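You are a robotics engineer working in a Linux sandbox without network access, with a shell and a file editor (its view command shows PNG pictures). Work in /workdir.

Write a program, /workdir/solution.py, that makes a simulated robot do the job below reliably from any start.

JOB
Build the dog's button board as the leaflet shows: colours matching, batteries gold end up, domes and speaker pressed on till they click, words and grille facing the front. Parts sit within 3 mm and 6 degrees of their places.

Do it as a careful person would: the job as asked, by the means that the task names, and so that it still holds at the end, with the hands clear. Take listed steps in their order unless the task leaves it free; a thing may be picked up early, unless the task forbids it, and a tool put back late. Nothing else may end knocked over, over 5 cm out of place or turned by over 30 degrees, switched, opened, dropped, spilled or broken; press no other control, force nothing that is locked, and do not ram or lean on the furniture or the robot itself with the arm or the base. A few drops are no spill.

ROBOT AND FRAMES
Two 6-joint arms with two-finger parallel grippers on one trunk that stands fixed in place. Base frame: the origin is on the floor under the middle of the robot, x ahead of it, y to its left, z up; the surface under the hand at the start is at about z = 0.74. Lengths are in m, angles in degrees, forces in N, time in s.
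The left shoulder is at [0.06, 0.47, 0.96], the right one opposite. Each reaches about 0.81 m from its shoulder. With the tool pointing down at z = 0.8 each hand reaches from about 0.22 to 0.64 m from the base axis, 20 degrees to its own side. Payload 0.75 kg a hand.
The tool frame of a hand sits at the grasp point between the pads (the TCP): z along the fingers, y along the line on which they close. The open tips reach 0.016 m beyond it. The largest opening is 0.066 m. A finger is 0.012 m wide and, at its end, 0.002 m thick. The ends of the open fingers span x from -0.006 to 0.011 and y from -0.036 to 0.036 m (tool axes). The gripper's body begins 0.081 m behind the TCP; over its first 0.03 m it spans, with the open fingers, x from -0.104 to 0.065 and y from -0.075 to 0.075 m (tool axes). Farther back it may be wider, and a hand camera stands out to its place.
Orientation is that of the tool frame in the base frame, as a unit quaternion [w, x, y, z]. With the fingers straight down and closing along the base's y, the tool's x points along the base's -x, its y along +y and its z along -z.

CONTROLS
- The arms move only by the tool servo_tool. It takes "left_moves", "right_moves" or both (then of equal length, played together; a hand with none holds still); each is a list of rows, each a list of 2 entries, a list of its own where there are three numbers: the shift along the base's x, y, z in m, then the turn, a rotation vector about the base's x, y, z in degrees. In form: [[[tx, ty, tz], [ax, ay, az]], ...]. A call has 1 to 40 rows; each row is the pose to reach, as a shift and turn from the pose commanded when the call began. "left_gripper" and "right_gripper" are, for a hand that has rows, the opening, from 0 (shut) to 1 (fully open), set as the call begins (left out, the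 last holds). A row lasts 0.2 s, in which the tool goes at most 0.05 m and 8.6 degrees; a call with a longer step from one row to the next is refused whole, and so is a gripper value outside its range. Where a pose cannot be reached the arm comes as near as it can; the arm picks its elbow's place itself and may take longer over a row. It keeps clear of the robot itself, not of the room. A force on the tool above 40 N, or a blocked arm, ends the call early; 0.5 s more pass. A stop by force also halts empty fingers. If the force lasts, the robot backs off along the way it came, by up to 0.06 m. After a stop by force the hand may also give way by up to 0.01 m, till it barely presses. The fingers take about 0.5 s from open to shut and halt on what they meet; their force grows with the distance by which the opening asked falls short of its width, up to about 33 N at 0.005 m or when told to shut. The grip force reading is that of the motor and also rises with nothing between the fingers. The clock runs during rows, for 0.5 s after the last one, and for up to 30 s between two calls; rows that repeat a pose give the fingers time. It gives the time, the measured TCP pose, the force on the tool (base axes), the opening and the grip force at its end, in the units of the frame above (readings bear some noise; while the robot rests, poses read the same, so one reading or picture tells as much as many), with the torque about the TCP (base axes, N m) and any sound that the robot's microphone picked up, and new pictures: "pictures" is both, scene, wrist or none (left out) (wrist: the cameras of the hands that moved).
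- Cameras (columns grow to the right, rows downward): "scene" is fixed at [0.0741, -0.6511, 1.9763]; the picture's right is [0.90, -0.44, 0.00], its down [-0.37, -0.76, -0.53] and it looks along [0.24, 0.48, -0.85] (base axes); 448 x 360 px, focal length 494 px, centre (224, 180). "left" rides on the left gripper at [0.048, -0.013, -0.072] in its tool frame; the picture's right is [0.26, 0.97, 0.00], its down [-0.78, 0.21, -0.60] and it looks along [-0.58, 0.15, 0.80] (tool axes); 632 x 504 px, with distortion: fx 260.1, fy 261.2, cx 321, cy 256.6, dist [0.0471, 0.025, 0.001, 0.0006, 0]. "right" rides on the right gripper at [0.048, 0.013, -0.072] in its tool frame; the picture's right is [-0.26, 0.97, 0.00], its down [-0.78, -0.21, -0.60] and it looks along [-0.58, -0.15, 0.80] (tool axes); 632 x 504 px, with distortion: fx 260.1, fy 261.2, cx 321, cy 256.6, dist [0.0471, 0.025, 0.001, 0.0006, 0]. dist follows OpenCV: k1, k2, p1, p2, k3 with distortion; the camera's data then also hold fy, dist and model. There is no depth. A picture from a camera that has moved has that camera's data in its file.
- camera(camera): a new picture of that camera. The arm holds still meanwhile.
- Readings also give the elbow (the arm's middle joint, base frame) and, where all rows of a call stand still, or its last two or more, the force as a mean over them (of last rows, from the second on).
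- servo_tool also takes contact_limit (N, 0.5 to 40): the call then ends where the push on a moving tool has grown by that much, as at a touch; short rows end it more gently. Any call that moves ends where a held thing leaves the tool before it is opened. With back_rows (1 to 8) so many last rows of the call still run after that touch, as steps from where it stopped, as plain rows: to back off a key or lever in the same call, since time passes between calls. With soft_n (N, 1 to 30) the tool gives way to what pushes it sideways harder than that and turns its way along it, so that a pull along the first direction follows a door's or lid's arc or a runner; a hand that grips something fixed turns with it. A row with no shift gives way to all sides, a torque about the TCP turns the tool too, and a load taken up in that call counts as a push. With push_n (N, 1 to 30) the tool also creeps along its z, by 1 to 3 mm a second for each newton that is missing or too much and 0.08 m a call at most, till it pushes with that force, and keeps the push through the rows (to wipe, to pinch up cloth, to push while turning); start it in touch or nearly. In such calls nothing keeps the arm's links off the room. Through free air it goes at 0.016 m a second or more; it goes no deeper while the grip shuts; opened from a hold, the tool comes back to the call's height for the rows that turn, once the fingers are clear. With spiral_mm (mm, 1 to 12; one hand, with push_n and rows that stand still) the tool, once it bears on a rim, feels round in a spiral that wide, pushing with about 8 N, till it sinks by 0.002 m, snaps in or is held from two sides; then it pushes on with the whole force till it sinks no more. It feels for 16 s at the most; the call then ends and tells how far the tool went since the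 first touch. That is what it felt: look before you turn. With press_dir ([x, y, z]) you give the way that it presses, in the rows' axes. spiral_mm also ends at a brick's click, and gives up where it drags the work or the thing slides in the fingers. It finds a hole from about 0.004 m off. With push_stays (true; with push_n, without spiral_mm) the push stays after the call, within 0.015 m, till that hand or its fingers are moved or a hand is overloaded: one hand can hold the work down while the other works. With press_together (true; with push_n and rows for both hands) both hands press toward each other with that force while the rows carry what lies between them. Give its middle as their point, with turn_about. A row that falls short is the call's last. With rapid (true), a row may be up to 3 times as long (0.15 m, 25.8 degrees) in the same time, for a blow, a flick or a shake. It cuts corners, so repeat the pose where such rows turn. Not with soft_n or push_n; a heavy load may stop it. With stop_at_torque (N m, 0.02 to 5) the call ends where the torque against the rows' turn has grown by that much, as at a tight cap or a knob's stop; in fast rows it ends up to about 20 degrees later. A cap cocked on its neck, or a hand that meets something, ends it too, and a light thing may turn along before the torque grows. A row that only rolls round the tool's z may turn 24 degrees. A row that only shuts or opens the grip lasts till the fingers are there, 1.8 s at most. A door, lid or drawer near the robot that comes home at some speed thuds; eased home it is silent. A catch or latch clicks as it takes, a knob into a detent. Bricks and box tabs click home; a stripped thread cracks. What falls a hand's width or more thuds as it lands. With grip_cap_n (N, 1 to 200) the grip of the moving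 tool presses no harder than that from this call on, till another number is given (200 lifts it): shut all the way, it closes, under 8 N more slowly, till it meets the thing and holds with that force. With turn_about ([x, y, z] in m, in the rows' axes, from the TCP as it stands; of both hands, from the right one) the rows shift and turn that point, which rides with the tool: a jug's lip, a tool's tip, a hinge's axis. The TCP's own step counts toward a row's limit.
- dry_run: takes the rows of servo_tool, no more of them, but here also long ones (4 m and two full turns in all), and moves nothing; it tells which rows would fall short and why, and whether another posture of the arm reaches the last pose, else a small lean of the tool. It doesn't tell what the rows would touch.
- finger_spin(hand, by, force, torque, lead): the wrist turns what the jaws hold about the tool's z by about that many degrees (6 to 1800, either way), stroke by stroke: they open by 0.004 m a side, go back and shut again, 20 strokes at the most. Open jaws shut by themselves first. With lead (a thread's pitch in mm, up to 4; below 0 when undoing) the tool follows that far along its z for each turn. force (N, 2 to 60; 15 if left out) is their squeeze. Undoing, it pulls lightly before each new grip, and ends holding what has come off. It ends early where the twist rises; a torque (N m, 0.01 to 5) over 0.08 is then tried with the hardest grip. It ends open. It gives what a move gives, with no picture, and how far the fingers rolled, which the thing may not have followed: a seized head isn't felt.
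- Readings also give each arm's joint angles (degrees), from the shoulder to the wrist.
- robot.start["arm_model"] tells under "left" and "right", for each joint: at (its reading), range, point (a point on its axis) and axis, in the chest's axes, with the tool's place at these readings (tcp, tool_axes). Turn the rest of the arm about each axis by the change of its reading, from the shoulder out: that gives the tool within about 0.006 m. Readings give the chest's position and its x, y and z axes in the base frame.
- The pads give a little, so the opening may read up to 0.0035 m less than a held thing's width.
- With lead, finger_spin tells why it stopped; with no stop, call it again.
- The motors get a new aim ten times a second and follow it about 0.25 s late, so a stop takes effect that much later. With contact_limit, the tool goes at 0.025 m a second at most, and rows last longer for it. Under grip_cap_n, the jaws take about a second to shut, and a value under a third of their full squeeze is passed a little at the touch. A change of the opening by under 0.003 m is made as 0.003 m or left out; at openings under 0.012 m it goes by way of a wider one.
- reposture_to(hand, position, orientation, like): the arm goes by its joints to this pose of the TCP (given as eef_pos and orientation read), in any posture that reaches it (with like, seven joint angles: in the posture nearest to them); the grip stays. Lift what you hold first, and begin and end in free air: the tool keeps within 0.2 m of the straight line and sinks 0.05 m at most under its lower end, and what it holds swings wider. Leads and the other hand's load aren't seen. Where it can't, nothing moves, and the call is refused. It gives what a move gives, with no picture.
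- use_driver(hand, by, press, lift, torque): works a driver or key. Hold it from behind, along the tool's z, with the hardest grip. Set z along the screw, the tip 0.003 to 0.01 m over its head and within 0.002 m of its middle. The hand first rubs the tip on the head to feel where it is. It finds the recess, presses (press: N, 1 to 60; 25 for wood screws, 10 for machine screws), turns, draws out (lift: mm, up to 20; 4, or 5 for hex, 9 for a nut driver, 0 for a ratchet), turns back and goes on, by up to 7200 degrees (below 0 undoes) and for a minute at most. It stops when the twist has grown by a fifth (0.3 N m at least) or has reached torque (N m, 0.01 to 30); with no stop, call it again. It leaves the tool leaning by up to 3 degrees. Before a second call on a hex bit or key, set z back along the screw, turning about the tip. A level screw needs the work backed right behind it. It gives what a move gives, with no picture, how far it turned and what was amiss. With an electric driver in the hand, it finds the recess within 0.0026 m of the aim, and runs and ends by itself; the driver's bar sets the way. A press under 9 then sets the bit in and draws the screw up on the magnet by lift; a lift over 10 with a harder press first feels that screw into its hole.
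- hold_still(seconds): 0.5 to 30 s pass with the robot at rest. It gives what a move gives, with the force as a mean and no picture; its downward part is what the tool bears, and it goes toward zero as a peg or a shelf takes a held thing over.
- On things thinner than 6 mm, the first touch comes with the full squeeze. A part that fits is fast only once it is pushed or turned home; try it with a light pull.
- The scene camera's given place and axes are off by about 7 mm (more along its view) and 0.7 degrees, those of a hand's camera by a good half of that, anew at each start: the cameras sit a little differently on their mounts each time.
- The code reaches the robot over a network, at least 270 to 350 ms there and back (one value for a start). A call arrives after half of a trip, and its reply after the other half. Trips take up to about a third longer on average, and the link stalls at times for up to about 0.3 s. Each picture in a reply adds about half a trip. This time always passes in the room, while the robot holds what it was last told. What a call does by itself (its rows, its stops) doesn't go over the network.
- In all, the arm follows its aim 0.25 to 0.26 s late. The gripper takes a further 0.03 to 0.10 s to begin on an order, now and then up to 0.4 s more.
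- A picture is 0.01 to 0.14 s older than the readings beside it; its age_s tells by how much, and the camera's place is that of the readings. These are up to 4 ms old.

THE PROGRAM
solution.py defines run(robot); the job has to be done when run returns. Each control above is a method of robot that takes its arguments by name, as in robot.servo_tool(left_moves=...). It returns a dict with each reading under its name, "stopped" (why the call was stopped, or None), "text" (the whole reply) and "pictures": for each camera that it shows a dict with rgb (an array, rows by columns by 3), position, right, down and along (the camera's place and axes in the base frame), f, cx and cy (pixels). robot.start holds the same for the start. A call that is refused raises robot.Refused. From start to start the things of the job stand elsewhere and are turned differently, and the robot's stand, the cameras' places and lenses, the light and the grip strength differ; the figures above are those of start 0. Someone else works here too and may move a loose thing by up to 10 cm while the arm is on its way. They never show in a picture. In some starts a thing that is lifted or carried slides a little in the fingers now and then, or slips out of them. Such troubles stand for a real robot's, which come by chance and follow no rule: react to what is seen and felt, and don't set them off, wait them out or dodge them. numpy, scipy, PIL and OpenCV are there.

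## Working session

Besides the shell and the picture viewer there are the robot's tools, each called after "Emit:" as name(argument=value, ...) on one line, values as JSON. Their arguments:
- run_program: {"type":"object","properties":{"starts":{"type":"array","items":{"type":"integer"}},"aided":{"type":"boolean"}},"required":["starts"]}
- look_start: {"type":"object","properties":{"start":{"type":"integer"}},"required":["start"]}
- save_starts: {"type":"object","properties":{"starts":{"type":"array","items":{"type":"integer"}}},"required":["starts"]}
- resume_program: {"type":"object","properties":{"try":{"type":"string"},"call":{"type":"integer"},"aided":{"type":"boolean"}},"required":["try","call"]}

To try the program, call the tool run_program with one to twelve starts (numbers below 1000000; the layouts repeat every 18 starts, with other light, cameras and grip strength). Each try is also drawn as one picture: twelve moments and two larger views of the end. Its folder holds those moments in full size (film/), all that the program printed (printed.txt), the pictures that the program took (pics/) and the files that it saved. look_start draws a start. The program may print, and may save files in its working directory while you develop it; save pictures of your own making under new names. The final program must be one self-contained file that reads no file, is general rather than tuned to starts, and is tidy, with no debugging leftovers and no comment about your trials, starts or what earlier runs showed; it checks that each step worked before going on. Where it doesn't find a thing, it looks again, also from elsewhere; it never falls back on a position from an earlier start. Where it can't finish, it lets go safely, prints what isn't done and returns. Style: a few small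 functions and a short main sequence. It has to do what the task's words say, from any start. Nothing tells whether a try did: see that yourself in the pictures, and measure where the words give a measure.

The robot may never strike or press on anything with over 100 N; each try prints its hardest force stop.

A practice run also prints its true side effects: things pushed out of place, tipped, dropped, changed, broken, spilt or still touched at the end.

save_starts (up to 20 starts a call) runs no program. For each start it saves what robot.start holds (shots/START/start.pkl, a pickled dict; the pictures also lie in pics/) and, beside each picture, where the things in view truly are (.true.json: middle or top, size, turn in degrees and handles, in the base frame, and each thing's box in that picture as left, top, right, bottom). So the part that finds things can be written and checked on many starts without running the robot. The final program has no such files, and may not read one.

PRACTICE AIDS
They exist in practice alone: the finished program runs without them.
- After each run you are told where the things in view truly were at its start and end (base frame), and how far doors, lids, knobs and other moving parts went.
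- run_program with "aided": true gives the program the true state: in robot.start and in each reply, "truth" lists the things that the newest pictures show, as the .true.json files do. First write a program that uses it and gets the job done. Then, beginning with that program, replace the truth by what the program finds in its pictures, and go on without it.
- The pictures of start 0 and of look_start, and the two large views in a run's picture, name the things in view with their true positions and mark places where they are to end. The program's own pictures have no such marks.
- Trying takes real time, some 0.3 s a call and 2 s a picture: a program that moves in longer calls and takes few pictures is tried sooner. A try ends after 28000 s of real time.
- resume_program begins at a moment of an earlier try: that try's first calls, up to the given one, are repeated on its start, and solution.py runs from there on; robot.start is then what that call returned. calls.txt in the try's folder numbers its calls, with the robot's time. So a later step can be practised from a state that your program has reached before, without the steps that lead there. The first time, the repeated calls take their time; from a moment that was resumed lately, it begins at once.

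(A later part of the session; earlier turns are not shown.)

```bash
cd /workdir && cat src/a_geom.py src/b_arm.py
```

```text
"""Build the dog's button board: six bases, six batteries, six domes, then the speaker.

Lengths are in mm, angles in degrees, and poses are 4x4 matrices in the robot's base frame.
"""
from collections import Counter
from contextlib import suppress
from copy import copy
from dataclasses import dataclass, replace
from itertools import chain, combinations, product, repeat

import cv2
import numpy as np
from numpy.linalg import inv, norm
from scipy.optimize import least_squares
from scipy.spatial.transform import Rotation


class Trouble(Exception):
    """A step could not be done."""


class Lost(Trouble):
    """A part is not where it should be."""


# ---------------------------------------------------------------- geometry

X, Y, Z = range(3)


def shift(x=0.0, y=0.0, z=0.0):
    offset = np.stack(np.broadcast_arrays(x, y, z), -1)
    pose = np.tile(np.eye(4), offset.shape[:-1] + (1, 1))
    pose[..., :3, 3] = offset
    return pose


def turn(axis, degrees):
    angle = np.radians(degrees)
    i, j = (axis + 1) % 3, (axis + 2) % 3
    pose = np.tile(np.eye(4), np.shape(angle) + (1, 1))
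    pose[..., i, i] = pose[..., j, j] = np.cos(angle)
    pose[..., j, i], pose[..., i, j] = np.sin(angle), -np.sin(angle)
    return pose


def nudge(v):
    """The pose made of a shift v[:3] and a rotation vector v[3:]."""
    pose = np.eye(4)
    pose[:3, :3], pose[:3, 3] = cv2.Rodrigues(np.radians(v[3:]))[0], v[:3]
    return pose


def gap(start, end):
    """Shift and rotation vector, in base axes, that take one pose to another."""
    rotation = Rotation.from_matrix(end[:3, :3] @ start[:3, :3].T)
    return np.r_[end[:3, 3] - start[:3, 3], rotation.as_rotvec(degrees=True)]


def moved(pose, v):
    """The pose shifted by v[:3] and turned about its own origin by v[3:], in base axes."""
    return shift(*pose[:3, 3]) @ nudge(v) @ shift(*-pose[:3, 3]) @ pose


def apply(pose, points):
    return points @ np.swapaxes(pose[..., :3, :3], -1, -2) + pose[..., None, :3, 3]


def bearing(v):
    return np.degrees(np.arctan2(v[..., 1], v[..., 0]))


def wrap(degrees):
    return (degrees + 180) % 360 - 180


def downward(azimuth, tilt, roll=0.0):
    """Fingers down, their tips leaning by tilt towards the azimuth."""
    return turn(Z, azimuth) @ turn(Y, -tilt) @ turn(X, roll) @ turn(Y, 180)


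def rings(*radius_height):
    a = np.linspace(0, 2 * np.pi, 48, endpoint=False)
    return np.vstack([np.c_[r * np.cos(a), r * np.sin(a), np.full(48, z)] for r, z in radius_height])


def block(xs, ys, zs, step):
    axes = [np.linspace(a, b, 1 + int(np.ceil(abs(b - a) / step))) for a, b in (xs, ys, zs)]
    return np.array(list(product(*axes)))


def solve(misses, spread):
    """The correction, expected within spread, that best explains misses of about 1 and outliers."""
    spread = np.asarray(spread, float)
    free = np.diag(spread)[:, spread > 0]

    def cost(u):
        miss = misses(free @ u)
        return np.r_[np.sign(miss) * np.sqrt(np.log1p(miss ** 2)), u]

    return free @ least_squares(cost, np.zeros(free.shape[1]), method="lm", ftol=1e-4).x


# ---------------------------------------------------------------- the arms

UPPER_ARM, FOREARM, HAND, REACH = (60.0, 0.0, 300.0), 300.0, 199.7, 598.5
LOWEST, HIGHEST = np.array([[-173, -102, 22, -173, 4, -173], [173, 70, 173, 173, 124, 173]])
SPARE = np.array([3, 1.2, 10, 8, 8, 13])            # what a planned pose leaves of a joint's range
PLAY = np.array([0.12, 1.0, 0.3, 0.1, 0.15, 0.1])   # a joint rests this far short of its command
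SAG = 0.0025                                        # the shoulder sinks this much per mm of reach
STIFFNESS = np.array([43, 265, 227, 30, 100, 10])   # N m per radian
OPEN, HOVER = 66.0, 45.0


class Arm:
    """One arm. Its joint angles q are as read; `errors` turns them into true poses."""

    def __init__(self, robot, side):
        self.robot, self.side = robot, side
        self.shoulder = np.array([60.0, 470.0 if side == "left" else -470.0, 960.0])
        self.mounts = []                # the camera's pose on the hand, as each picture gives it
        self.errors = np.zeros(18)      # six each for the joints, the camera's mount and the stand
        self.clicks = 0
        self.failed = []                # the tool's poses at the grips that came to nothing
        self.read(robot.start)
        self.command, self.leads = self.forward(self.q), np.zeros(6)

    def forward(self, q):
        q = np.moveaxis(q, -1, 0)
        return (shift(*self.shoulder) @ turn(Z, q[0]) @ turn(Y, q[1]) @ shift(*UPPER_ARM)
                @ turn(Y, q[2]) @ shift(z=FOREARM) @ turn(Z, q[3]) @ turn(Y, q[4])
                @ turn(Z, q[5]) @ shift(z=HAND))

    def inverse(self, pose):
        wrist = pose[..., :3, 3] - HAND * pose[..., :3, 2] - self.shoulder
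        upper, crank = norm(UPPER_ARM), np.arctan2(UPPER_ARM[0], UPPER_ARM[2])
        cosine = ((wrist ** 2).sum(-1) - upper ** 2 - FOREARM ** 2) / (2 * upper * FOREARM)
        bend = np.arccos(np.clip(cosine, -1, 1))
        lean = np.arctan2(norm(wrist[..., :2], axis=-1), wrist[..., 2]) - crank
        lean = lean - np.arctan2(FOREARM * np.sin(bend), upper + FOREARM * np.cos(bend))
        waist, shoulder, elbow = bearing(wrist), np.degrees(lean), np.degrees(bend + crank)
        m = turn(Y, -shoulder - elbow) @ turn(Z, -waist) @ pose
        return np.stack([waist, shoulder, elbow, bearing(m[..., :2, 2]),
                         np.degrees(np.arccos(np.clip(m[..., 2, 2], -1, 1))),
                         bearing(m[..., 2, :2] * [-1, 1])], -1)

    def joints(self, pose, spare=0):
        """Joint readings at which the tool truly has this pose; NaN where it is out of reach."""
        q = self.inverse(inv(self.stand(self.errors)) @ pose) - self.errors[:6]
        return np.where(((q > LOWEST + spare) & (q < HIGHEST - spare)).all(-1, keepdims=True), q, np.nan)

    def reach(self, pose):
        q = self.joints(pose)
        if np.isnan(q).any():
            raise Trouble("a place is out of reach")
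        return q

    def stand(self, errors):
        return moved(shift(*self.shoulder), errors[12:]) @ shift(*-self.shoulder)

    def tool(self, q=None, errors=None):
        """The tool's true pose, by default as it is now."""
        errors = self.errors if errors is None else errors
        return self.stand(errors) @ self.forward((self.q if q is None else q) + errors[:6])

    def lens(self):
        """The camera's true pose in the tool frame."""
        return moved(nudge(np.mean(self.mounts, 0)), self.errors[6:12])

    def heading(self, point):
        return bearing(point[..., :2] - self.shoulder[:2])

    def wrist(self, pose):
        """The wrist's x, y and z from the shoulder."""
        return np.moveaxis(pose[..., :3, 3] - HAND * pose[..., :3, 2] - self.shoulder - self.errors[12:15], -1, 0)

    def raised(self, pose, height, back=0.0):
        """The pose higher up, drawn towards the shoulder by back and as far as the reach demands."""
        x, y, z = self.wrist(pose)
        reach = np.maximum(norm([x, y, z], axis=0), REACH)
        limit = np.sqrt(np.maximum(reach ** 2 - (z + height) ** 2, 0))
        inward = np.minimum(np.hypot(x, y) - back, limit) / np.hypot(x, y) - 1
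        return shift(x * inward, y * inward, height) @ pose

    def over(self, pose, height):
        """The pose higher up, on a slope along which neither shoulder nor elbow has to turn back."""
        (x, y, z), forearm = self.wrist(pose), np.radians(self.inverse(pose)[1:3].sum())
        slope = np.clip(0.6 * z / np.hypot(x, y) + 0.4 / np.tan(forearm), -0.2, 0.2)
        return self.raised(pose, height, slope * max(height, 0))

    def read(self, reply):
        side = self.side
        pose = shift(*1000 * np.array(reply[side + "_eef_pos"]))
        pose[:3, :3] = Rotation.from_quat(np.roll(reply[side + "_orientation"], -1)).as_matrix()
        self.q, self.reply = self.inverse(pose), reply
        self.opening = 1000 * reply[side + "_opening"]
        self.force = np.array(reply[side + "_force"])
        self.clicks += any(sound in str(reply.get("heard")) for sound in ("snap", "click"))

    def call(self, control, **arguments):
        try:
            self.read(getattr(self.robot, control)(**arguments))
        except self.robot.Refused as reason:
            raise Trouble(f"a move was refused: {reason}") from reason

    def send(self, poses, opening=None, **options):
        """Command these poses in turn. Returns why the call was stopped, or None."""
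        rows = []
        for pose in poses:
            last = rows[-1] if rows else self.command
            step = gap(last, pose)
            count = 1 + int(max(norm(step[:3]) / 46, norm(step[3:]) / 8))
            rows += [moved(last, step * (k + 1) / count) for k in range(count)]
        if opening is not None:
            options[self.side + "_gripper"] = min(opening / OPEN, 1.0)
        for first in range(0, len(rows), 40):
            batch = rows[first:first + 40]
            steps = [gap(self.command, pose) for pose in batch]
            options[self.side + "_moves"] = [[list(s[:3] / 1000), list(s[3:])] for s in steps]
            self.call("servo_tool", **options)
            if stopped := self.reply["stopped"]:
                self.relax()
                return stopped
            self.command = batch[-1]
        return None

    def aim(self, q, last=None):
        """The command that brings the joints to q, coming from last, in spite of their sag and play."""
        if last is not None:
            self.leads = np.clip(self.leads + (q - last) / 0.15, -1, 1)
        sag = SAG * norm(self.forward(q)[:2, 3] - self.shoulder[:2]) * np.eye(6)[1]
        return self.forward(q + PLAY * self.leads - sag)

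    def path(self, start, end, step=30.0):
        """Poses from start to end, with the wrist on a straight line."""
        ends = []
        for pose in (start, end):
            wrist = pose[:3, 3] - HAND * pose[:3, 2]
            upright = turn(Z, -self.heading(wrist)) @ pose @ turn(Y, 180)
            angles = Rotation.from_matrix(upright[:3, :3]).as_euler("ZYX", degrees=True)
            ends.append(np.r_[wrist, angles[0] + self.heading(wrist), -angles[1], angles[2]])
        change = ends[1] - ends[0]
        count = 1 + int(max(norm(gap(start, end)[:3]), 5 * norm(change[3:])) / step)
        v = np.linspace(ends[0], ends[1], count + 1)[1:].T
        return shift(*v[:3]) @ downward(*v[3:]) @ shift(z=HAND)

    def move(self, *stops, step=30.0, **options):
        """Go through true tool poses."""
        self.reach(stops[-1])
        path = self.joints(np.concatenate([self.path(a, b, step) for a, b in zip((self.tool(),) + stops, stops)]))
        path = path[~np.isnan(path[:, 0])]
        stopped = self.send(map(self.aim, path, [self.q, *path]), **options)
        if stopped or norm((self.tool() - stops[-1])[:3, 3]) > 30:
            self.relax()
            raise Trouble(stopped or "an arm was held back")

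    def step(self, command):
        """Go a short way by the joints. That is steadier than the servo, and makes the command known."""
        quaternion = np.roll(Rotation.from_matrix(command[:3, :3]).as_quat(), 1)
        self.call("reposture_to", hand=self.side, position=list(command[:3, 3] / 1000),
                  orientation=list(quaternion), like=list(self.reply[self.side + "_joint angles"]))
        self.command = command

    def relax(self):
        """Stop pressing on anything."""
        self.step(self.aim(self.q))

    def creep(self, poses):
        for pose in poses:
            self.step(self.aim(self.reach(pose), self.q))

    def descend(self, goal, depth=0.0):
        """Step down the slope to a pose, then straight on by depth. Returns False if blocked.

        The wrist, which has little play, makes up for the sideways miss of each step.
        """
        if self.q[1] > self.reach(self.over(goal, 30))[1] + 0.3:        # the shoulder is too low to begin
            self.creep([self.over(goal, 42)])
        self.leads = np.clip((self.reach(goal) - self.reach(self.over(goal, 4))) / 0.06, -1, 1)
        level = (self.tool() - goal)[Z, 3]
        height, trim = min(level - 2, 30), np.zeros(3)
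        for gain in chain([0.5, 0.7], repeat(0.45)):
            height -= np.clip(level + depth, 2.5, 4)
            wrist = self.over(goal, height) @ shift(z=-HAND)
            swing = np.degrees(np.cross([0, 0, 1], trim) / (HAND * goal[Z, Z]))
            self.step(self.aim(self.reach(moved(wrist, np.r_[0, 0, 0, swing]) @ shift(z=HAND))))
            level = (self.tool() - goal)[Z, 3]
            if level < 1 - depth or level > height + 7:
                return level < 1 - depth
            trim += gain * (level > 0) * (self.over(goal, level) - self.tool())[:3, 3]

    def slide(self, x, y):
        """Shift the tool a little on its level, while the shoulder and the elbow rest."""
        light = np.eye(6)[[0, 3, 4, 5]]
        effects = np.transpose([gap(self.tool(), self.tool(self.q + joint)) for joint in light])
        weights = np.array([1, 1, 1, 0.3, 0.3, 3])
        change = np.linalg.lstsq(effects * weights[:, None], [x, y, 0, 0, 0, 0], rcond=None)[0] @ light
        self.step(self.forward(self.inverse(self.command) + change + PLAY * np.sign(change) * light.sum(0)))

    def push(self, forces):
        """Bear straight down with each force in turn until there is a click, then ease off."""
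        start, clicks = self.q, self.clicks
        levers = (self.forward(start + np.eye(6) / 100) - self.forward(start))[:, Z, 3] * 100
        bend = -np.degrees(np.degrees(levers / 1000) / STIFFNESS)       # of the joints, per newton
        for newtons in forces:
            if self.send([self.aim(start + newtons * bend, self.q)] * 3) or self.clicks > clicks:
                break
        self.relax()

    def feel(self):
        """Go straight down till the tool bears on something, then ease off."""
        self.send([self.command] * 10, push_n=10, press_dir=[0, 0, -1])
        self.relax()

    def rest(self, rows=1, **options):
        """Stand still, with the command drawn back into the joints' play so that they don't creep."""
        q = self.inverse(self.command) - PLAY * self.leads * 0.6
        self.leads = self.leads * 0.4
        return self.send([self.forward(q)] * rows, **options)
```

```bash
cd /workdir && cat src/f_plan.py src/g_moves.py
```

```text
# ---------------------------------------------------------------- room to move

MARGINS = (0, 2, 5, 9, 14)
TRAY = np.ones((round(30 / CELL), round(242 / CELL)))
PALM = np.vstack([block((-35, 20), (-75, 75), (-73, -97), 15), block((38, 65), (-26, 26), (-70, -95), 14),
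                  block((-104, -60), (-22, 22), (-88, -135), 15), block((-38, 38), (-38, 38), (-100, -230), 26)])


def hand(opening):
    return np.vstack([*fingers(opening), PALM])


def raise_to(heights, points):
    """Enter a convex body into a height map."""
    hull = cv2.convexHull(np.round((points[:, 1::-1] - GRID[0, 0, ::-1]) / CELL).astype(np.int32))
    inside = cv2.fillConvexPoly(np.zeros(heights.shape, np.uint8), hull, 1) > 0
    heights[inside] = np.maximum(heights[inside], points[:, 2].max())


def fixtures(leaflet):
    """Heights of the table, the robot's stand and the leaflet that leans behind the board."""
    local = (GRID - leaflet[:2, 3]) @ leaflet[:2, :2]
    heights = TABLE + np.clip(1.6 * (local[..., 0] + 5), 0, 330) * (abs(local[..., 1]) < 212)
    heights[GRID[..., 0] < 178] = 836
    heights[np.hypot(GRID[..., 0] - 60, abs(GRID[..., 1]) - 470) < 110] = 1000
    return heights


def find_leaflet(shots, board):
    """The pose of the leaflet's foot, from its white edge behind the board."""
    xs, ys = np.arange(104, 220), np.arange(-300, 301, 4)
    points = apply(board, np.array(list(product(xs, ys, [0]))))
    light = average(shots, [tint(shot.rgb, "white") for shot in shots], points).reshape(len(xs), -1)
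    edge = light[4:] > 1.15 * light[:-4]
    fronts = xs[2 + (edge & (light[4:] > 1.1)).argmax(0)]
    left, right = (np.median(fronts[abs(ys - y) < 70]) for y in (100, -100))
    foot = np.interp(ys, (-300, 300), (2 * right - left, 2 * left - right))
    along = (edge & (abs(xs[2:-2, None] - foot) < 6)).any(0)
    cover = np.convolve(along, np.ones(103), "same")
    if cover.max() < 60:
        raise Trouble("the leaflet was not found")
    middle = np.median(ys[cover == cover.max()])
    return board @ shift((left + right) / 2, middle) @ turn(Z, np.degrees((right - left) / 200))


def tray_cells(shown):
    """All the cells that the battery tray may cover, given those in which it shows."""
    cover = cv2.boxFilter(np.float32(shown), -1, TRAY.shape[::-1], borderType=cv2.BORDER_CONSTANT)
    return cv2.dilate(np.uint8(cover > 0.98 * cover.max()), TRAY) > 0


def find_clutter(shots, board, leaflet, things):
    """Where the table is bare, and the heights of what stands on it besides the parts."""
    greys, colours = [], []
    for shot in shots:
        light, coloured = shot.rgb.max(-1), np.ptp(shot.rgb, axis=-1) > 0.27 * shot.rgb.max(-1)
        odd, coloured = np.uint8(coloured | (light < 0.6) | (light > WHITE)), np.uint8(coloured)
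        for thing, mask in product(things, (odd, coloured)):
            shot.blank(mask, 1.15 * (thing.solid - thing.middle) + thing.middle)
        shot.blank(coloured, apply(board, BOARD))
        greys.append(1 - odd)
        colours.append(coloured)
    cells, heights = level_cells(TABLE), fixtures(leaflet)
    raise_to(heights, apply(board, BOARD))
    grey = average(shots, greys, cells)
    bare = cv2.medianBlur(np.uint8(grey > 0.4), 5) > 0
    from_board = GRID - board[:2, 3]
    rows = (bare * (abs(from_board[..., Y]) < 300)).sum(1) * CELL
    edge = GRID[(rows < 120) & (from_board[:, 0, X] < -150), 0, X].max(initial=0)       # the table's front
    table = (GRID[..., X] > edge + 16) & (heights == TABLE)
    bare &= ~tray_cells(~bare & table & (from_board[..., X] < -100) & (abs(from_board[..., Y]) < 250))
    solid = ~bare & table
    clutter = TABLE + solid * np.where(np.isnan(grey), 120, 7)
    for height in range(12, 130, 12):
        solid[solid] = average(shots, colours, cells[solid] + [0, 0, height]) > 0.7
        body = cv2.morphologyEx(np.uint8(solid), cv2.MORPH_OPEN, None)
        clutter = np.maximum(clutter, cv2.dilate(body, None, iterations=height // 30) * (TABLE + height + 12))
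    patches = cv2.connectedComponents(np.uint8(bare & (GRID[..., X] > edge + 4) & (heights == TABLE)), None, 4)[1]
    beside = patches[(norm(from_board, axis=-1) < 250) & (patches > 0)]
    return np.isin(patches, beside), clutter


class Terrain:
    """A height map that tells how much room the hand has."""

    def __init__(self, heights):
        self.heights = heights
        sizes = [1 + 2 * round(margin / CELL) for margin in MARGINS]
        self.levels = [cv2.dilate(np.float32(heights), cv2.getStructuringElement(cv2.MORPH_ELLIPSE, (s, s))).ravel()
                       for s in sizes]

    def room(self, poses, points, headroom=np.inf):
        """The widest margin that points of the tool keep at each pose; -1 where they touch."""
        world = apply(poses.astype(np.float32), points.astype(np.float32))
        i, j = (np.clip(((world[..., k] - GRID[0, 0, k]) / CELL + 0.5).astype(int), 0, GRID.shape[k] - 1)
                for k in (X, Y))
        cells, room = i * GRID.shape[1] + j, np.full(poses.shape[:-2], -1.0)
        for margin, level in zip(MARGINS, self.levels):
            room[(world[..., 2] > level[cells] + np.minimum(margin, headroom)).all(-1)] = margin
        return room


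def route(arm, terrain, end, points):
    """The lowest clear way to a pose: up, across and down."""
    start = arm.tool()
    halfway = arm.path(start, end, 10)
    halfway = halfway[len(halfway) // 2]
    for margin in (14, 5):
        for height, back in sorted(product((0, 15, 30, 50, 75, 105, 140, 190), (0, 70, 150)), key=sum):
            level = min(start[2, 3], end[2, 3]) + height
            stops = [arm.raised(pose, max(level - pose[2, 3], 0), b)
                     for pose, b in ((start, 0), (halfway, back), (end, 0))]
            way = np.concatenate([arm.path(*stops[:2], 12), arm.path(*stops[1:], 12)])
            q = arm.joints(way)
            if abs(np.diff(q, axis=0)).max() < 30 and terrain.room(way, points).min() >= margin:
                return stops + [end]
    raise Trouble("there is no clear way to a place")


def lookout(arm, terrain, target, distance, azimuth, tilt, ray):
    """A clear pose, near the one asked for, whose camera has the target at `ray` degrees from the fingers."""
    options = np.array(list(product((1, 1.2, 1.45), range(-60, 61, 15), range(-10, 41, 5), (0, 15, 28))))
    scale, more_swing, more_tilt, more_ray = options.T
    sight = turn(Y, -np.minimum(ray + more_ray, 40))[:, :3, 2] * (distance * scale)[:, None]
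    poses = (shift(*target) @ downward(azimuth + more_swing, tilt + more_tilt)
             @ shift(*(np.array([-48, 0, 72]) - sight).T))
    cost = 60 * (scale - 1) + abs(more_swing) / 2 + abs(more_tilt) + more_ray / 2
    reachable = ~np.isnan(arm.joints(poses, SPARE)[:, 0])
    poses, cost = poses[reachable], cost[reachable]
    clear = terrain.room(poses, hand(OPEN)) >= 14
    if not clear.any():
        raise Trouble("there is no place to look from")
    return poses[clear][cost[clear].argmin()]


# ---------------------------------------------------------------- choosing grips

PAD = shift(-2.5, 0, -13)       # the tool, from the middle of the fingertips
GRIP_HEIGHTS = {"base": 12.5, "battery": 17.0, "dome": 10.0}
ENTRY = {"base": 7.0, "battery": 17.0, "dome": 5.0, "speaker": 7.0}     # how far a part goes in
LEANS = np.array([8, 8, 11, 11])        # the speaker goes in leaning, more so where its slot is far off
WAYS = {"base": [UPRIGHT], "dome": [UPRIGHT], "battery": [UPRIGHT, LYING],
        "speaker": [UPRIGHT, ON_END, inv(ON_END)]}


@dataclass
class Move:
    arm: Arm
    grip: np.ndarray        # the tool's pose in the part's frame
    width: float
    target: np.ndarray      # the part's pose where it is let go
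    final: bool
    cost: float

    @property
    def tool(self):
        return self.target @ self.grip


def grips(kind):
    """Poses of the tool in a part's frame, and the part's width between the fingers."""
    if kind != "speaker":
        ways = [(tilt, 0) for tilt in (range(-150, 151, 5) if kind == "battery" else range(-45, 56, 5))]
        ways += product((45, 50, 55), (7, 13) * (kind != "battery"))    # short of the middle, for far parts
        azimuth, tilt, short = np.array([(azimuth, *way) for azimuth in range(0, 360, 10) for way in ways]).T
        higher = abs(tilt) / 18 * (kind == "base")      # so that a tilted fingertip clears the board
        poses = turn(Z, azimuth) @ shift(-short, 0, GRIP_HEIGHTS[kind] + higher) @ downward(0, tilt) @ PAD
        return poses, np.full(len(poses), np.ptp(SOLIDS[kind][:, 0]))
    offset, azimuth, tilt = np.array(list(product((-30, -15, 0, 15, 30), (90, -90), range(-180, 180, 10)))).T
    across_faces = shift(0, offset, 27) @ downward(azimuth, tilt) @ PAD
    across_height = shift(0, offset, 23) @ turn(Y, 90) @ downward(azimuth, tilt) @ PAD
    return np.concatenate([across_faces, across_height]), np.repeat([28.0, 46.0], len(offset))


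def jaws(width):
    """How far to open for a part of this width."""
    return min(width + 14, OPEN)


def effort(arm, terrain, tools, width):
    """How awkward each pose of the tool is for an arm; inf where it is out of reach or touches."""
    q, costs = arm.joints(tools, SPARE), np.full(len(tools), np.inf)
    reachable = np.flatnonzero(~np.isnan(q[:, 0]))
    above = arm.joints(arm.raised(tools[reachable], HOVER + 10), SPARE / 2)
    reachable = reachable[abs(above - q[reachable]).max(1) < 30]
    for k in np.array_split(reachable, 1 + len(reachable) // 2000):
        palm = terrain.room(tools[k], PALM)
        k, palm = k[palm >= 5], palm[palm >= 5]
        tips = terrain.room(tools[k], np.vstack(fingers(jaws(width))), headroom=0.5)
        stretch = np.maximum(48 - q[k, 2], 0) / 10 + np.maximum(q[k, 1] - 65.5, 0)
        lean = 3 * (1 + tools[k, 2, 2])
        cramp = np.where(tips >= 2, 8 / (palm + 3) + 6 / (tips + 3), np.inf)
        doubt = sum(3 * (norm((tools[k] - tool) * [50, 50, 50, 1], axis=(1, 2)) < 25) for tool in arm.failed)
        costs[k] = stretch + lean + cramp + doubt + abs(q[k, 5]) / 300
    return costs


def efforts(arms, terrain, kind, places, poses, widths):
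    """The effort for each place of a part, each arm and each grip."""
    costs = np.full((len(places), len(arms), len(poses)), np.inf, np.float32)
    for first, width in product(range(0, len(places), 72), set(widths)):
        upwards = np.einsum("pi,gij->pgj", places[first:first + 72, 2, :3], poses[:, :3, :3])
        p, g = np.nonzero((upwards[..., Z] < -0.45) & (abs(upwards[..., Y]) < 0.32) & (widths == width))
        tools = places[first + p] @ poses[g]
        keys = (tools.reshape(-1, 16) @ np.sqrt(np.arange(2, 18))).round(6)
        _, distinct, same = np.unique(keys, return_index=True, return_inverse=True)
        for a, arm in enumerate(arms):
            costs[first + p, a, g] = effort(arm, terrain, tools[distinct], width)[same]
    pads = (poses @ inv(PAD))[:, :3, 3]
    costs += norm(pads[:, :2], axis=1) / (100 if kind == "speaker" else 4) + (pads[:, Z].max() - pads[:, Z]) / 20
    return costs


def free_spots(bare, heights, size, arms):
    """Places with room for a part: many between the arms, and a few nearer to each."""
    room = CELL * cv2.distanceTransform(np.uint8(bare & (heights <= TABLE)), cv2.DIST_L2, 5)
    reach = np.array([norm(GRID - arm.shoulder[:2], axis=-1) for arm in arms])
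    spots = []
    for distance in [reach.max(0)] * 14 + [abs(reach[0] - 480), abs(reach[1] - 480)] * 3:
        merit = np.where(room > size + 4, 2 * np.minimum(room, size + 14) - distance, -np.inf)
        if merit.max() > -np.inf:
            spots.append(GRID.reshape(-1, 2)[merit.argmax()])
            room[norm(GRID - spots[-1], axis=-1) < 22] = 0
    return spots


def rests(bench, thing, terrain):
    """Poses in which a part could be set down on the table to be gripped anew."""
    size, step = (48, 20) if thing.kind == "speaker" else (RADIUS[thing.kind] + 2, 10)
    ways = WAYS[thing.kind][:1 if thing.upright else None]
    spots = free_spots(bench.bare, terrain.heights, size, bench.arms)
    return np.array([resting(thing.kind, way, *spot, yaw)
                     for way, spot, yaw in product(ways, spots, range(0, 360, step))])


def first_grips(bench, thing, terrain, holding):
    """A part's grips, their widths, and the effort for each arm to take it by them now."""
    poses, widths = grips(thing.kind)
    if holding:
        costs = np.full((len(bench.arms), len(poses) + 1), np.inf, np.float32)
        costs[bench.arms.index(holding.arm), -1] = 0
        return np.r_[poses, [holding.grip]], np.r_[widths, holding.width], costs
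    return poses, widths, efforts(bench.arms, terrain, thing.kind, thing.pose[None], poses, widths)[0]


def corner_first(seat):
    """Poses of the speaker with one front corner lowest, and a little inside the slot's corner."""
    side = np.resize([1, -1], len(LEANS))
    return seat @ shift(-12, 43 * side) @ turn(Y, -LEANS) @ turn(X, -3 * side) @ shift(14, -45 * side)


def plan(bench, thing, holding=None):
    """The next move on a part's cheapest way to a seat, by way of the table if need be."""
    terrain, seats, leans = bench.terrain(thing), bench.board.seats(thing), np.zeros(1)
    if thing.kind == "speaker":
        seats, leans = corner_first(seats), LEANS - LEANS[0]
    poses, widths, taking = first_grips(bench, thing, terrain, holding)
    direct = efforts(bench.arms, terrain, thing.kind, shift(z=ENTRY[thing.kind] / 2) @ seats, poses, widths)
    direct += leans[:, None, None] / 3
    places, total = seats, taking + direct + (np.inf if thing.kind == "speaker" and not thing.known else 0)
    if total.min() > 8 and len(stops := rests(bench, thing, terrain)):
        staging, onward = efforts(bench.arms, terrain, thing.kind, stops, poses, widths), direct.min(0)
        middles = apply(stops, SOLIDS[thing.kind].mean(0, keepdims=True))[:, None]
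        detour = 3 + sum(3 * (norm((middles - used)[..., :2], axis=-1) < 15) for used in bench.stops)
        for _ in range(3):
            via = staging + np.float32(detour) + (staging + onward).min((1, 2), keepdims=True)
            onward = np.minimum(onward, via.min(0))
        places, total = np.concatenate([seats, stops]), np.concatenate([np.float32(total), taking + via])
    p, a, g = np.unravel_index(total.argmin(), total.shape)
    return Move(bench.arms[a], poses[g], widths[g], places[p], p < len(seats), total[p, a, g])
```

```bash
cd /workdir && cat src/e_things.py src/d_board.py
```

```text
# ---------------------------------------------------------------- the parts

# Each part has its origin in the middle of its foot, z up its axis and x towards its back.
SOLIDS = {"base": rings((27, 0), (27, 16), (22.3, 21)),
          "battery": rings((7.75, 0), (7.75, 27)),
          "dome": rings((27, 0), (27, 18), (23, 22)),
          "speaker": block((-14, 14), (-45, 45), (0, 46), 14)}
BASE_BODY, COLLAR = rings((26.85, 0.5), (26.85, 15.5)), rings((22.3, 16), (22.3, 20.5))
GOLD_CAP, NUB = rings((7.6, 18), (7.6, 26)), rings((3.0, 27))
RADIUS = {"base": 25, "battery": 8, "dome": 25, "speaker": 17}
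UPRIGHT, LYING, ON_END = np.eye(4), turn(Y, -90), turn(X, 90)
SPEAKER_TOPS = [(UPRIGHT, 46, (28, 90)), (LYING, 28, (46, 90)), (ON_END, 90, (28, 46))]
WORDS = dict(zip(COLOURS, ("WALK", "TREAT", "PLAY", "YARD", "WATER", "BED")))


@dataclass(eq=False)
class Thing:
    kind: str
    colour: str
    pose: np.ndarray
    known: bool = False         # its word or grille has been seen
    fitted: bool = False        # it is home in its place on the board

    def __str__(self):
        return f"{self.colour} {self.kind}"

    @property
    def solid(self):
        return apply(self.pose, SOLIDS[self.kind])

    @property
    def middle(self):
        return apply(self.pose, SOLIDS[self.kind][:, 2].max() * np.array([0, 0, 0.5]))[0]

    @property
    def upright(self):
        return self.pose[2, 2] > 0.9

    @property
    def perched(self):
        return self.solid[:, 2].min() > SOCKET_FLOOR - 2

    @property
    def freedom(self):
        """How far a guess at its pose may be off; a battery may stand on the tray."""
        standing = self.kind != "speaker" and self.upright
        height, lean = (5, 6) if self.perched else (3 * (standing and self.kind == "battery"), 0)
        return np.array([6, 6, height, lean, lean, 10 * (not standing)])

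    def overlaps(self, other):
        near = norm((self.middle - other.middle)[:2]) < sum(RADIUS[t.kind] for t in (self, other)) - 1
        return near and (self.kind == other.kind or not (self.perched and other.fitted))

    def traces(self, shot, pose):
        """The edges that it should show at a pose: points, normals, and the colour that ends there."""
        eye = apply(inv(pose), shot.pose[:3, 3])[0]
        if self.kind == "dome":
            points, normals = shot.outline(apply(pose, SOLIDS["dome"]))
            own = apply(inv(pose), points)[:, 2] > (2 if self.fitted else -1)
            yield points[own], normals[own], self.colour
        elif self.kind == "base":
            body = np.maximum(BASE_BODY, [-99, -99, BOARD_TOP - SOCKET_FLOOR]) if self.fitted else BASE_BODY
            (outer, out), (inner, into) = shot.outline(apply(pose, body)), shot.outline(apply(pose, COLLAR))
            between = shot.project(outer)[:, None] - shot.project(inner)
            beyond, within = (between * into).sum(2).max(1) > 2.5, (between * out[:, None]).sum(2).min(0) > 2.5
            yield outer[beyond], out[beyond], self.colour
            yield inner[within], -into[within], self.colour
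        elif self.kind == "battery":
            points, normals = shot.outline(apply(pose, GOLD_CAP))
            own = apply(inv(pose), points)
            shown = (own[:, 2] > 19) | (own[:, :2] @ eye[:2] > -norm(eye))
            yield points[shown], normals[shown], "gold"
            from_above = eye[2] > 0.5 * norm(eye)
            if from_above:
                points, normals = shot.outline(apply(pose, NUB))
                yield points[::2], -normals[::2], "gold"
            if not self.fitted and (self.perched or not from_above):
                points, normals = shot.outline(apply(pose, SOLIDS["battery"]))
                bare = apply(inv(pose), points)[:, 2] < 16
                yield points[bare], normals[bare], "white"
        else:
            box = SOLIDS["speaker"]
            for axis in (X, Y, Z):
                side = np.clip(eye[axis], box[:, axis].min(), box[:, axis].max())
                if abs(eye[axis] - side) > 0.2 * norm(eye):
                    points, normals = shot.outline(apply(pose, box[box[:, axis] == side]))
                    high = points[:, 2] > BOARD_TOP + 3
                    yield points[high], normals[high], "white"


def fit(thing, shots, spread, reach=6):
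    """Move a thing's pose onto the edges in the pictures. Returns the share of them met in each."""
    start, shares = thing.pose, []
    for reach in (reach, 3, 2):
        seen, pose = [], thing.pose
        for shot in shots:
            parts = [shot.edges(*trace, reach) for trace in thing.traces(shot, pose) if len(trace[0])]
            if not parts:
                continue
            points, normals, pixels, found = map(np.concatenate, zip(*parts))
            visible = shot.sees(points)
            if visible.sum() > min(len(points) / 2, 40):
                keep = found & visible
                seen.append((shot, apply(inv(pose), points[keep]), normals[keep], pixels[keep], visible.sum()))
        if sum(len(entry[1]) for entry in seen) < max(12, 0.3 * sum(entry[-1] for entry in seen)):
            return np.zeros(len(seen))

        def misses(pose):
            return [((shot.project(apply(pose, points)) - pixels) * normals).sum(1)
                    for shot, points, normals, pixels, _ in seen]

        thing.pose = moved(start, solve(lambda v: np.concatenate(misses(moved(start, v))) / (reach / 3), spread))
        shares = [(abs(miss) < 1.2).sum() / entry[-1] for miss, entry in zip(misses(thing.pose), seen)]
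    return np.array(shares)


def nearest(shots, thing):
    """The closest pictures that have a thing's place in view."""
    showing = [shot for shot in shots if shot.sees(thing.middle[None])[0]]
    return sorted(showing, key=lambda shot: norm(shot.pose[:3, 3] - thing.middle))[:9]


def colours_at(shots, points):
    """The colours of a set of points in each picture that shows them all."""
    return [shot.sample(shot.project(points)[None])[0] for shot in shots if shot.sees(points).all()]


def lying_battery(shots, cap):
    """Guesses at a battery that lies with its gold end here, the brightest body first."""
    guesses = [shift(*cap) @ turn(Z, yaw) @ LYING @ shift(z=-22) for yaw in range(0, 360, 20)]
    body = block((7, 7), (-3, 3), (3, 15), 3)
    whiteness = [np.sum([np.percentile(seen.min(1), 20) for seen in colours_at(shots, apply(pose, body))])
                 for pose in guesses]
    return [Thing("battery", "gold", guesses[k]) for k in np.argsort(whiteness)[:-4:-1]]


def resting(kind, way, x, y, yaw=0.0):
    """The pose of a part that rests on the table in this way, with its middle over x, y."""
    points = apply(way, SOLIDS[kind])
    return shift(x, y, TABLE) @ turn(Z, yaw) @ shift(*-points[:, :2].mean(0), -points[:, 2].min()) @ way


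def speaker_guesses(shots, floor):
    """Speakers that have their top where most of the pictures show a white patch of that size."""
    lights = [np.clip((tint(shot.rgb, "white") - WHITE) / 0.4 + 0.3, 0, 1) for shot in shots]
    for way, height, size in SPEAKER_TOPS:
        white = average(shots, lights, level_cells(floor + height))
        for share in (0.9, 0.7, 0.45):
            for contour in cv2.findContours(np.uint8(white > share), cv2.RETR_LIST, cv2.CHAIN_APPROX_SIMPLE)[0]:
                middle, (a, b), angle = cv2.minAreaRect(np.float32(GRID[contour[:, 0, 1], contour[:, 0, 0]]))
                if abs(np.sort([a, b]) - size - 2).max() < 8:
                    pose = resting("speaker", way, *middle, angle + 90 * (a > b))
                    yield Thing("speaker", "white", shift(z=floor - TABLE) @ pose)


def guesses(shots, floor):
    """Parts resting at the level of floor that the patches of colour in the pictures might be."""
    yield from speaker_guesses(shots, floor)
    for strength, shot, colour in product((VIVID, PALE), shots, COLOURS):
        for middle, narrow, wide in shot.blobs(colour, floor + 11, strength):
            if 36 < narrow < 66 and 46 < wide < 85:
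                yield from (Thing(kind, colour, shift(*middle[:2], floor)) for kind in ("dome", "base"))
    for shot in shots:
        for middle, narrow, wide in shot.blobs("gold", floor + 25):
            if 5 < narrow < 20 and wide < 26:
                yield Thing("battery", "gold", shift(*middle[:2], floor))
    for shot in shots:
        for middle, narrow, wide in shot.blobs("gold", floor + 9):
            if 5 < narrow < 18 and 11 < wide < 24:
                yield from lying_battery(shots, middle - [0, 0, 1.3])


def top_matches(thing, shots):
    """Whether the top is as it should be: a dome's has its colour, a base's has not."""
    tops = colours_at(shots, apply(thing.pose, rings((17, 21))))
    coloured = [np.mean(tint(top[None], thing.colour) > PALE * top.max(1) + 0.03) > 0.6 for top in tops]
    return thing.kind not in ("base", "dome") or (4 * sum(coloured) > len(tops)) == (thing.kind == "dome")


def wanted(thing, things):
    """Whether a thing could be one of the kit's parts that are not yet among the things."""
    alike = sum(str(other) == str(thing) for other in things)
    return alike < (6 if thing.kind == "battery" else 1) and not any(map(thing.overlaps, things))


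def detect(shots, candidates, known):
    """The known things, and those of the candidates that at least two pictures agree on."""
    found, sure = [], list(known)
    for thing in candidates:
        if wanted(thing, known) and not any(map(thing.overlaps, sure)):
            near = nearest(shots, thing)
            shares = fit(thing, near, thing.freedom)
            good = shares > 0.55
            if good.sum() >= 2 and max(good.mean(), shares.mean()) >= 0.5 and top_matches(thing, near):
                found.append((shares.sum() / (len(shares) + 1), thing))
                sure += [thing] * bool(found[-1][0] > 0.62)
    things = list(known)
    for _, thing in sorted(found, key=lambda entry: -entry[0]):
        things += [thing] * wanted(thing, things)
    return things


def lettering(word):
    """A rough picture of a word, cut to its letters."""
    ink = cv2.putText(np.zeros((100, 400), np.uint8), word, (20, 75), cv2.FONT_HERSHEY_SIMPLEX, 2, 255, 9)
    x, y, width, height = cv2.boundingRect(ink)
    return ink[y:y + height, x:x + width].astype(np.float32)


def read_word(dome, shots):
    """Turn a dome's pose to suit the word on its top. Returns whether that could be read."""
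    face = block((22, -22), (22, -22), (22, 22), 0.4)
    inside, inks = norm(face[:, :2], axis=1) < 21.5, []
    for shot in shots:
        eye = apply(inv(dome.pose), shot.pose[:3, 3])[0] - [0, 0, 22]
        if eye[2] > 0.35 * norm(eye) and shot.sees(apply(dome.pose, rings((19, 22)))).all():
            rgb = shot.sample(shot.project(apply(dome.pose, face))[None])[0]
            inks.append(norm(rgb - np.median(rgb[inside], axis=0), axis=1) * inside * eye[2] / (eye @ eye))
    if not inks:
        return False
    ink = np.sum(inks, axis=0).reshape(111, 111).astype(np.float32)
    ink = np.clip(3 * ink / np.percentile(ink, 97) - 1, 0, 1)

    def turned(angle):
        return cv2.warpAffine(ink, cv2.getRotationMatrix2D((55, 55), -float(angle), 1), ink.shape)

    angle = max(np.arange(-90, 90, 0.5), key=lambda a: (np.diff(turned(a).sum(1)) ** 2).sum())
    level = turned(angle)
    rows = level.sum(1) > 0.25 * level.sum(1).max()
    word = level[rows][:, slice(*np.flatnonzero(level[rows].sum(0) > 2)[[0, -1]])]
    pattern = cv2.resize(lettering(WORDS[dome.colour]), word.shape[::-1], interpolation=cv2.INTER_AREA)
    ahead, reverse = (np.corrcoef(cv2.GaussianBlur(w, (0, 0), 1.5).ravel(), pattern.ravel())[0, 1]
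                      for w in (word, word[::-1, ::-1].copy()))
    if max(ahead, reverse) < 0.3:
        return False
    dome.pose = dome.pose @ turn(Z, angle + 180 * (reverse > ahead))
    return True


def read_grille(speaker, shots):
    """Turn the speaker's pose to suit the grille, high on its front. Returns whether that was seen."""
    flips = shift(z=23) @ np.array([UPRIGHT, turn(X, 180), turn(Y, 180), turn(Z, 180)]) @ shift(z=-23)
    face = block((-14, -14), (-32, 32), (6, 40), 0.5)
    for shot, pose in product(shots, speaker.pose @ flips):
        eye = apply(inv(pose), shot.pose[:3, 3])[0] - [-14, 0, 23]
        if -eye[0] > 0.3 * norm(eye) and shot.sees(apply(pose, face)).mean() > 0.9:
            light = shot.sample(shot.project(apply(pose, face))[None])[0].mean(1).reshape(129, 69)
            ripple = abs(light / cv2.blur(light, (1, 19)) - 1)
            low, middle, high = (np.median(ripple[:, k:k + 14].mean(1)) for k in (0, 27, 54))
            if min(middle, high) > max(0.03, 2 * low):
                speaker.pose = pose
                return True
    return False


def landmarks(shot, board, things, window):
    """Numbers and pixels of the sockets' discs, then of the things, that a picture shows well."""
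    for colour, middle in discs(shot):
        if norm(middle - apply(board.pose, board.sockets[colour])[0]) < window:
            pixel = disc_pixel(shot, colour, middle)
            if pixel is not None:
                yield list(board.sockets).index(colour), pixel
    for number, thing in enumerate(things, len(SOCKETS)):
        thing = replace(thing)
        if shot.sees(thing.solid).all() and fit(thing, [shot], (6, 6, 0, 0, 0, 0)).sum() > 0.85:
            yield number, shot.project(thing.middle)


def calibrate(arms, shots, board, things, window):
    """Find the arms' errors and the board's pose that make all the pictures agree."""
    seen = [(shot, list(landmarks(shot, board, things, window))) for shot in shots]
    seen = [(shot, *map(np.array, zip(*marks))) for shot, marks in seen if marks]
    middles = np.reshape([thing.middle for thing in things], (-1, 3))

    def misses(v):
        errors = dict(zip(arms, (v[6:24], v[24:42])))
        points = np.vstack([apply(moved(board.pose, v[:6]), SOCKETS),
                            middles + v[42:].reshape(-1, 3)])
        return np.concatenate([shot.project(points[numbers], shot.placed(errors[shot.arm])) - pixels
                               for shot, numbers, pixels in seen]).ravel() * 12 / window

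    arm_spread = [0.7, 0.5, 0.4, 2.5, 2, 3] + [4, 4, 4, 0.3, 0.3, 0.3] + [2, 2, 2, 0.3, 0.3, 0]
    v = solve(misses, [20, 20, 0.3, 0, 0, 5] + 2 * arm_spread + len(things) * [10, 10, 0])
    board.pose, arms[0].errors, arms[1].errors = moved(board.pose, v[:6]), v[6:24], v[24:42]
    for shot in shots:
        shot.locate()


# ---------------------------------------------------------------- the board

TABLE, BOARD_TOP, SOCKET_FLOOR = 740.0, 758.0, 751.0
SOCKETS = np.array([[x, y, SOCKET_FLOOR - TABLE] for x in (18.0, -60.0) for y in (78.0, 0.0, -78.0)])
DISC = rings((22.1, 0))
BOARD = block((-105, 105), (-125, 125), (0, BOARD_TOP - TABLE), 125)
LEAFLET = apply(turn(Y, 32), block((0, 0), (-200, 200), (0, 290), 20))


def discs(shot):
    """Colour and middle of each patch that is sized like a socket's disc and has a dark rim."""
    found = []
    for colour in COLOURS:
        for middle, narrow, wide in shot.blobs(colour, SOCKET_FLOOR):
            rim = shot.sample(shot.project(middle + rings((33, 7)))[None])[0]
            if 32 < narrow and wide < 54 and np.mean(rim.max(1) < 0.75) > 0.8:
                found.append((colour, middle))
    return found


def spot_board(shot):
    """The board's pose and its sockets' colours, if the picture shows all six."""
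    found = discs(shot)
    middles = np.array([middle for _, middle in found])
    for right, left in product(middles, repeat=2):
        yaw = wrap(bearing(left - right) - 90)
        if abs(norm(left - right) - 156) > 20 or abs(yaw) > 45:
            continue
        board = shift(*(left + right) / 2) @ turn(Z, yaw) @ shift(*-SOCKETS[1])
        distance = norm(apply(board, SOCKETS)[:, None] - middles, axis=2)
        colours = [found[k][0] for k in distance.argmin(1)]
        if distance.min(1).max() < 16 and len(set(colours)) == 6:
            return board, dict(zip(colours, SOCKETS))
    return None


def disc_pixel(shot, colour, middle):
    """The exact pixel of a disc's middle, or None if too little of its edge shows."""
    for reach in (5, 2):
        points, normals, pixels, found = shot.edges(*shot.outline(middle + DISC), colour, reach)
        sight = shot.pose[:3, 3] - points
        at_rim = points + sight * (BOARD_TOP - SOCKET_FLOOR) / sight[:, 2:] - middle
        found &= (norm(at_rim[:, :2], axis=1) < 26.5) & shot.sees(points)
        if found.sum() < 34:
            return None
        middle = middle + solve(
            lambda v: ((shot.project(points + v) - pixels) * normals).sum(1)[found] / 0.4, [5, 5, 0])
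    return shot.project(middle)
```

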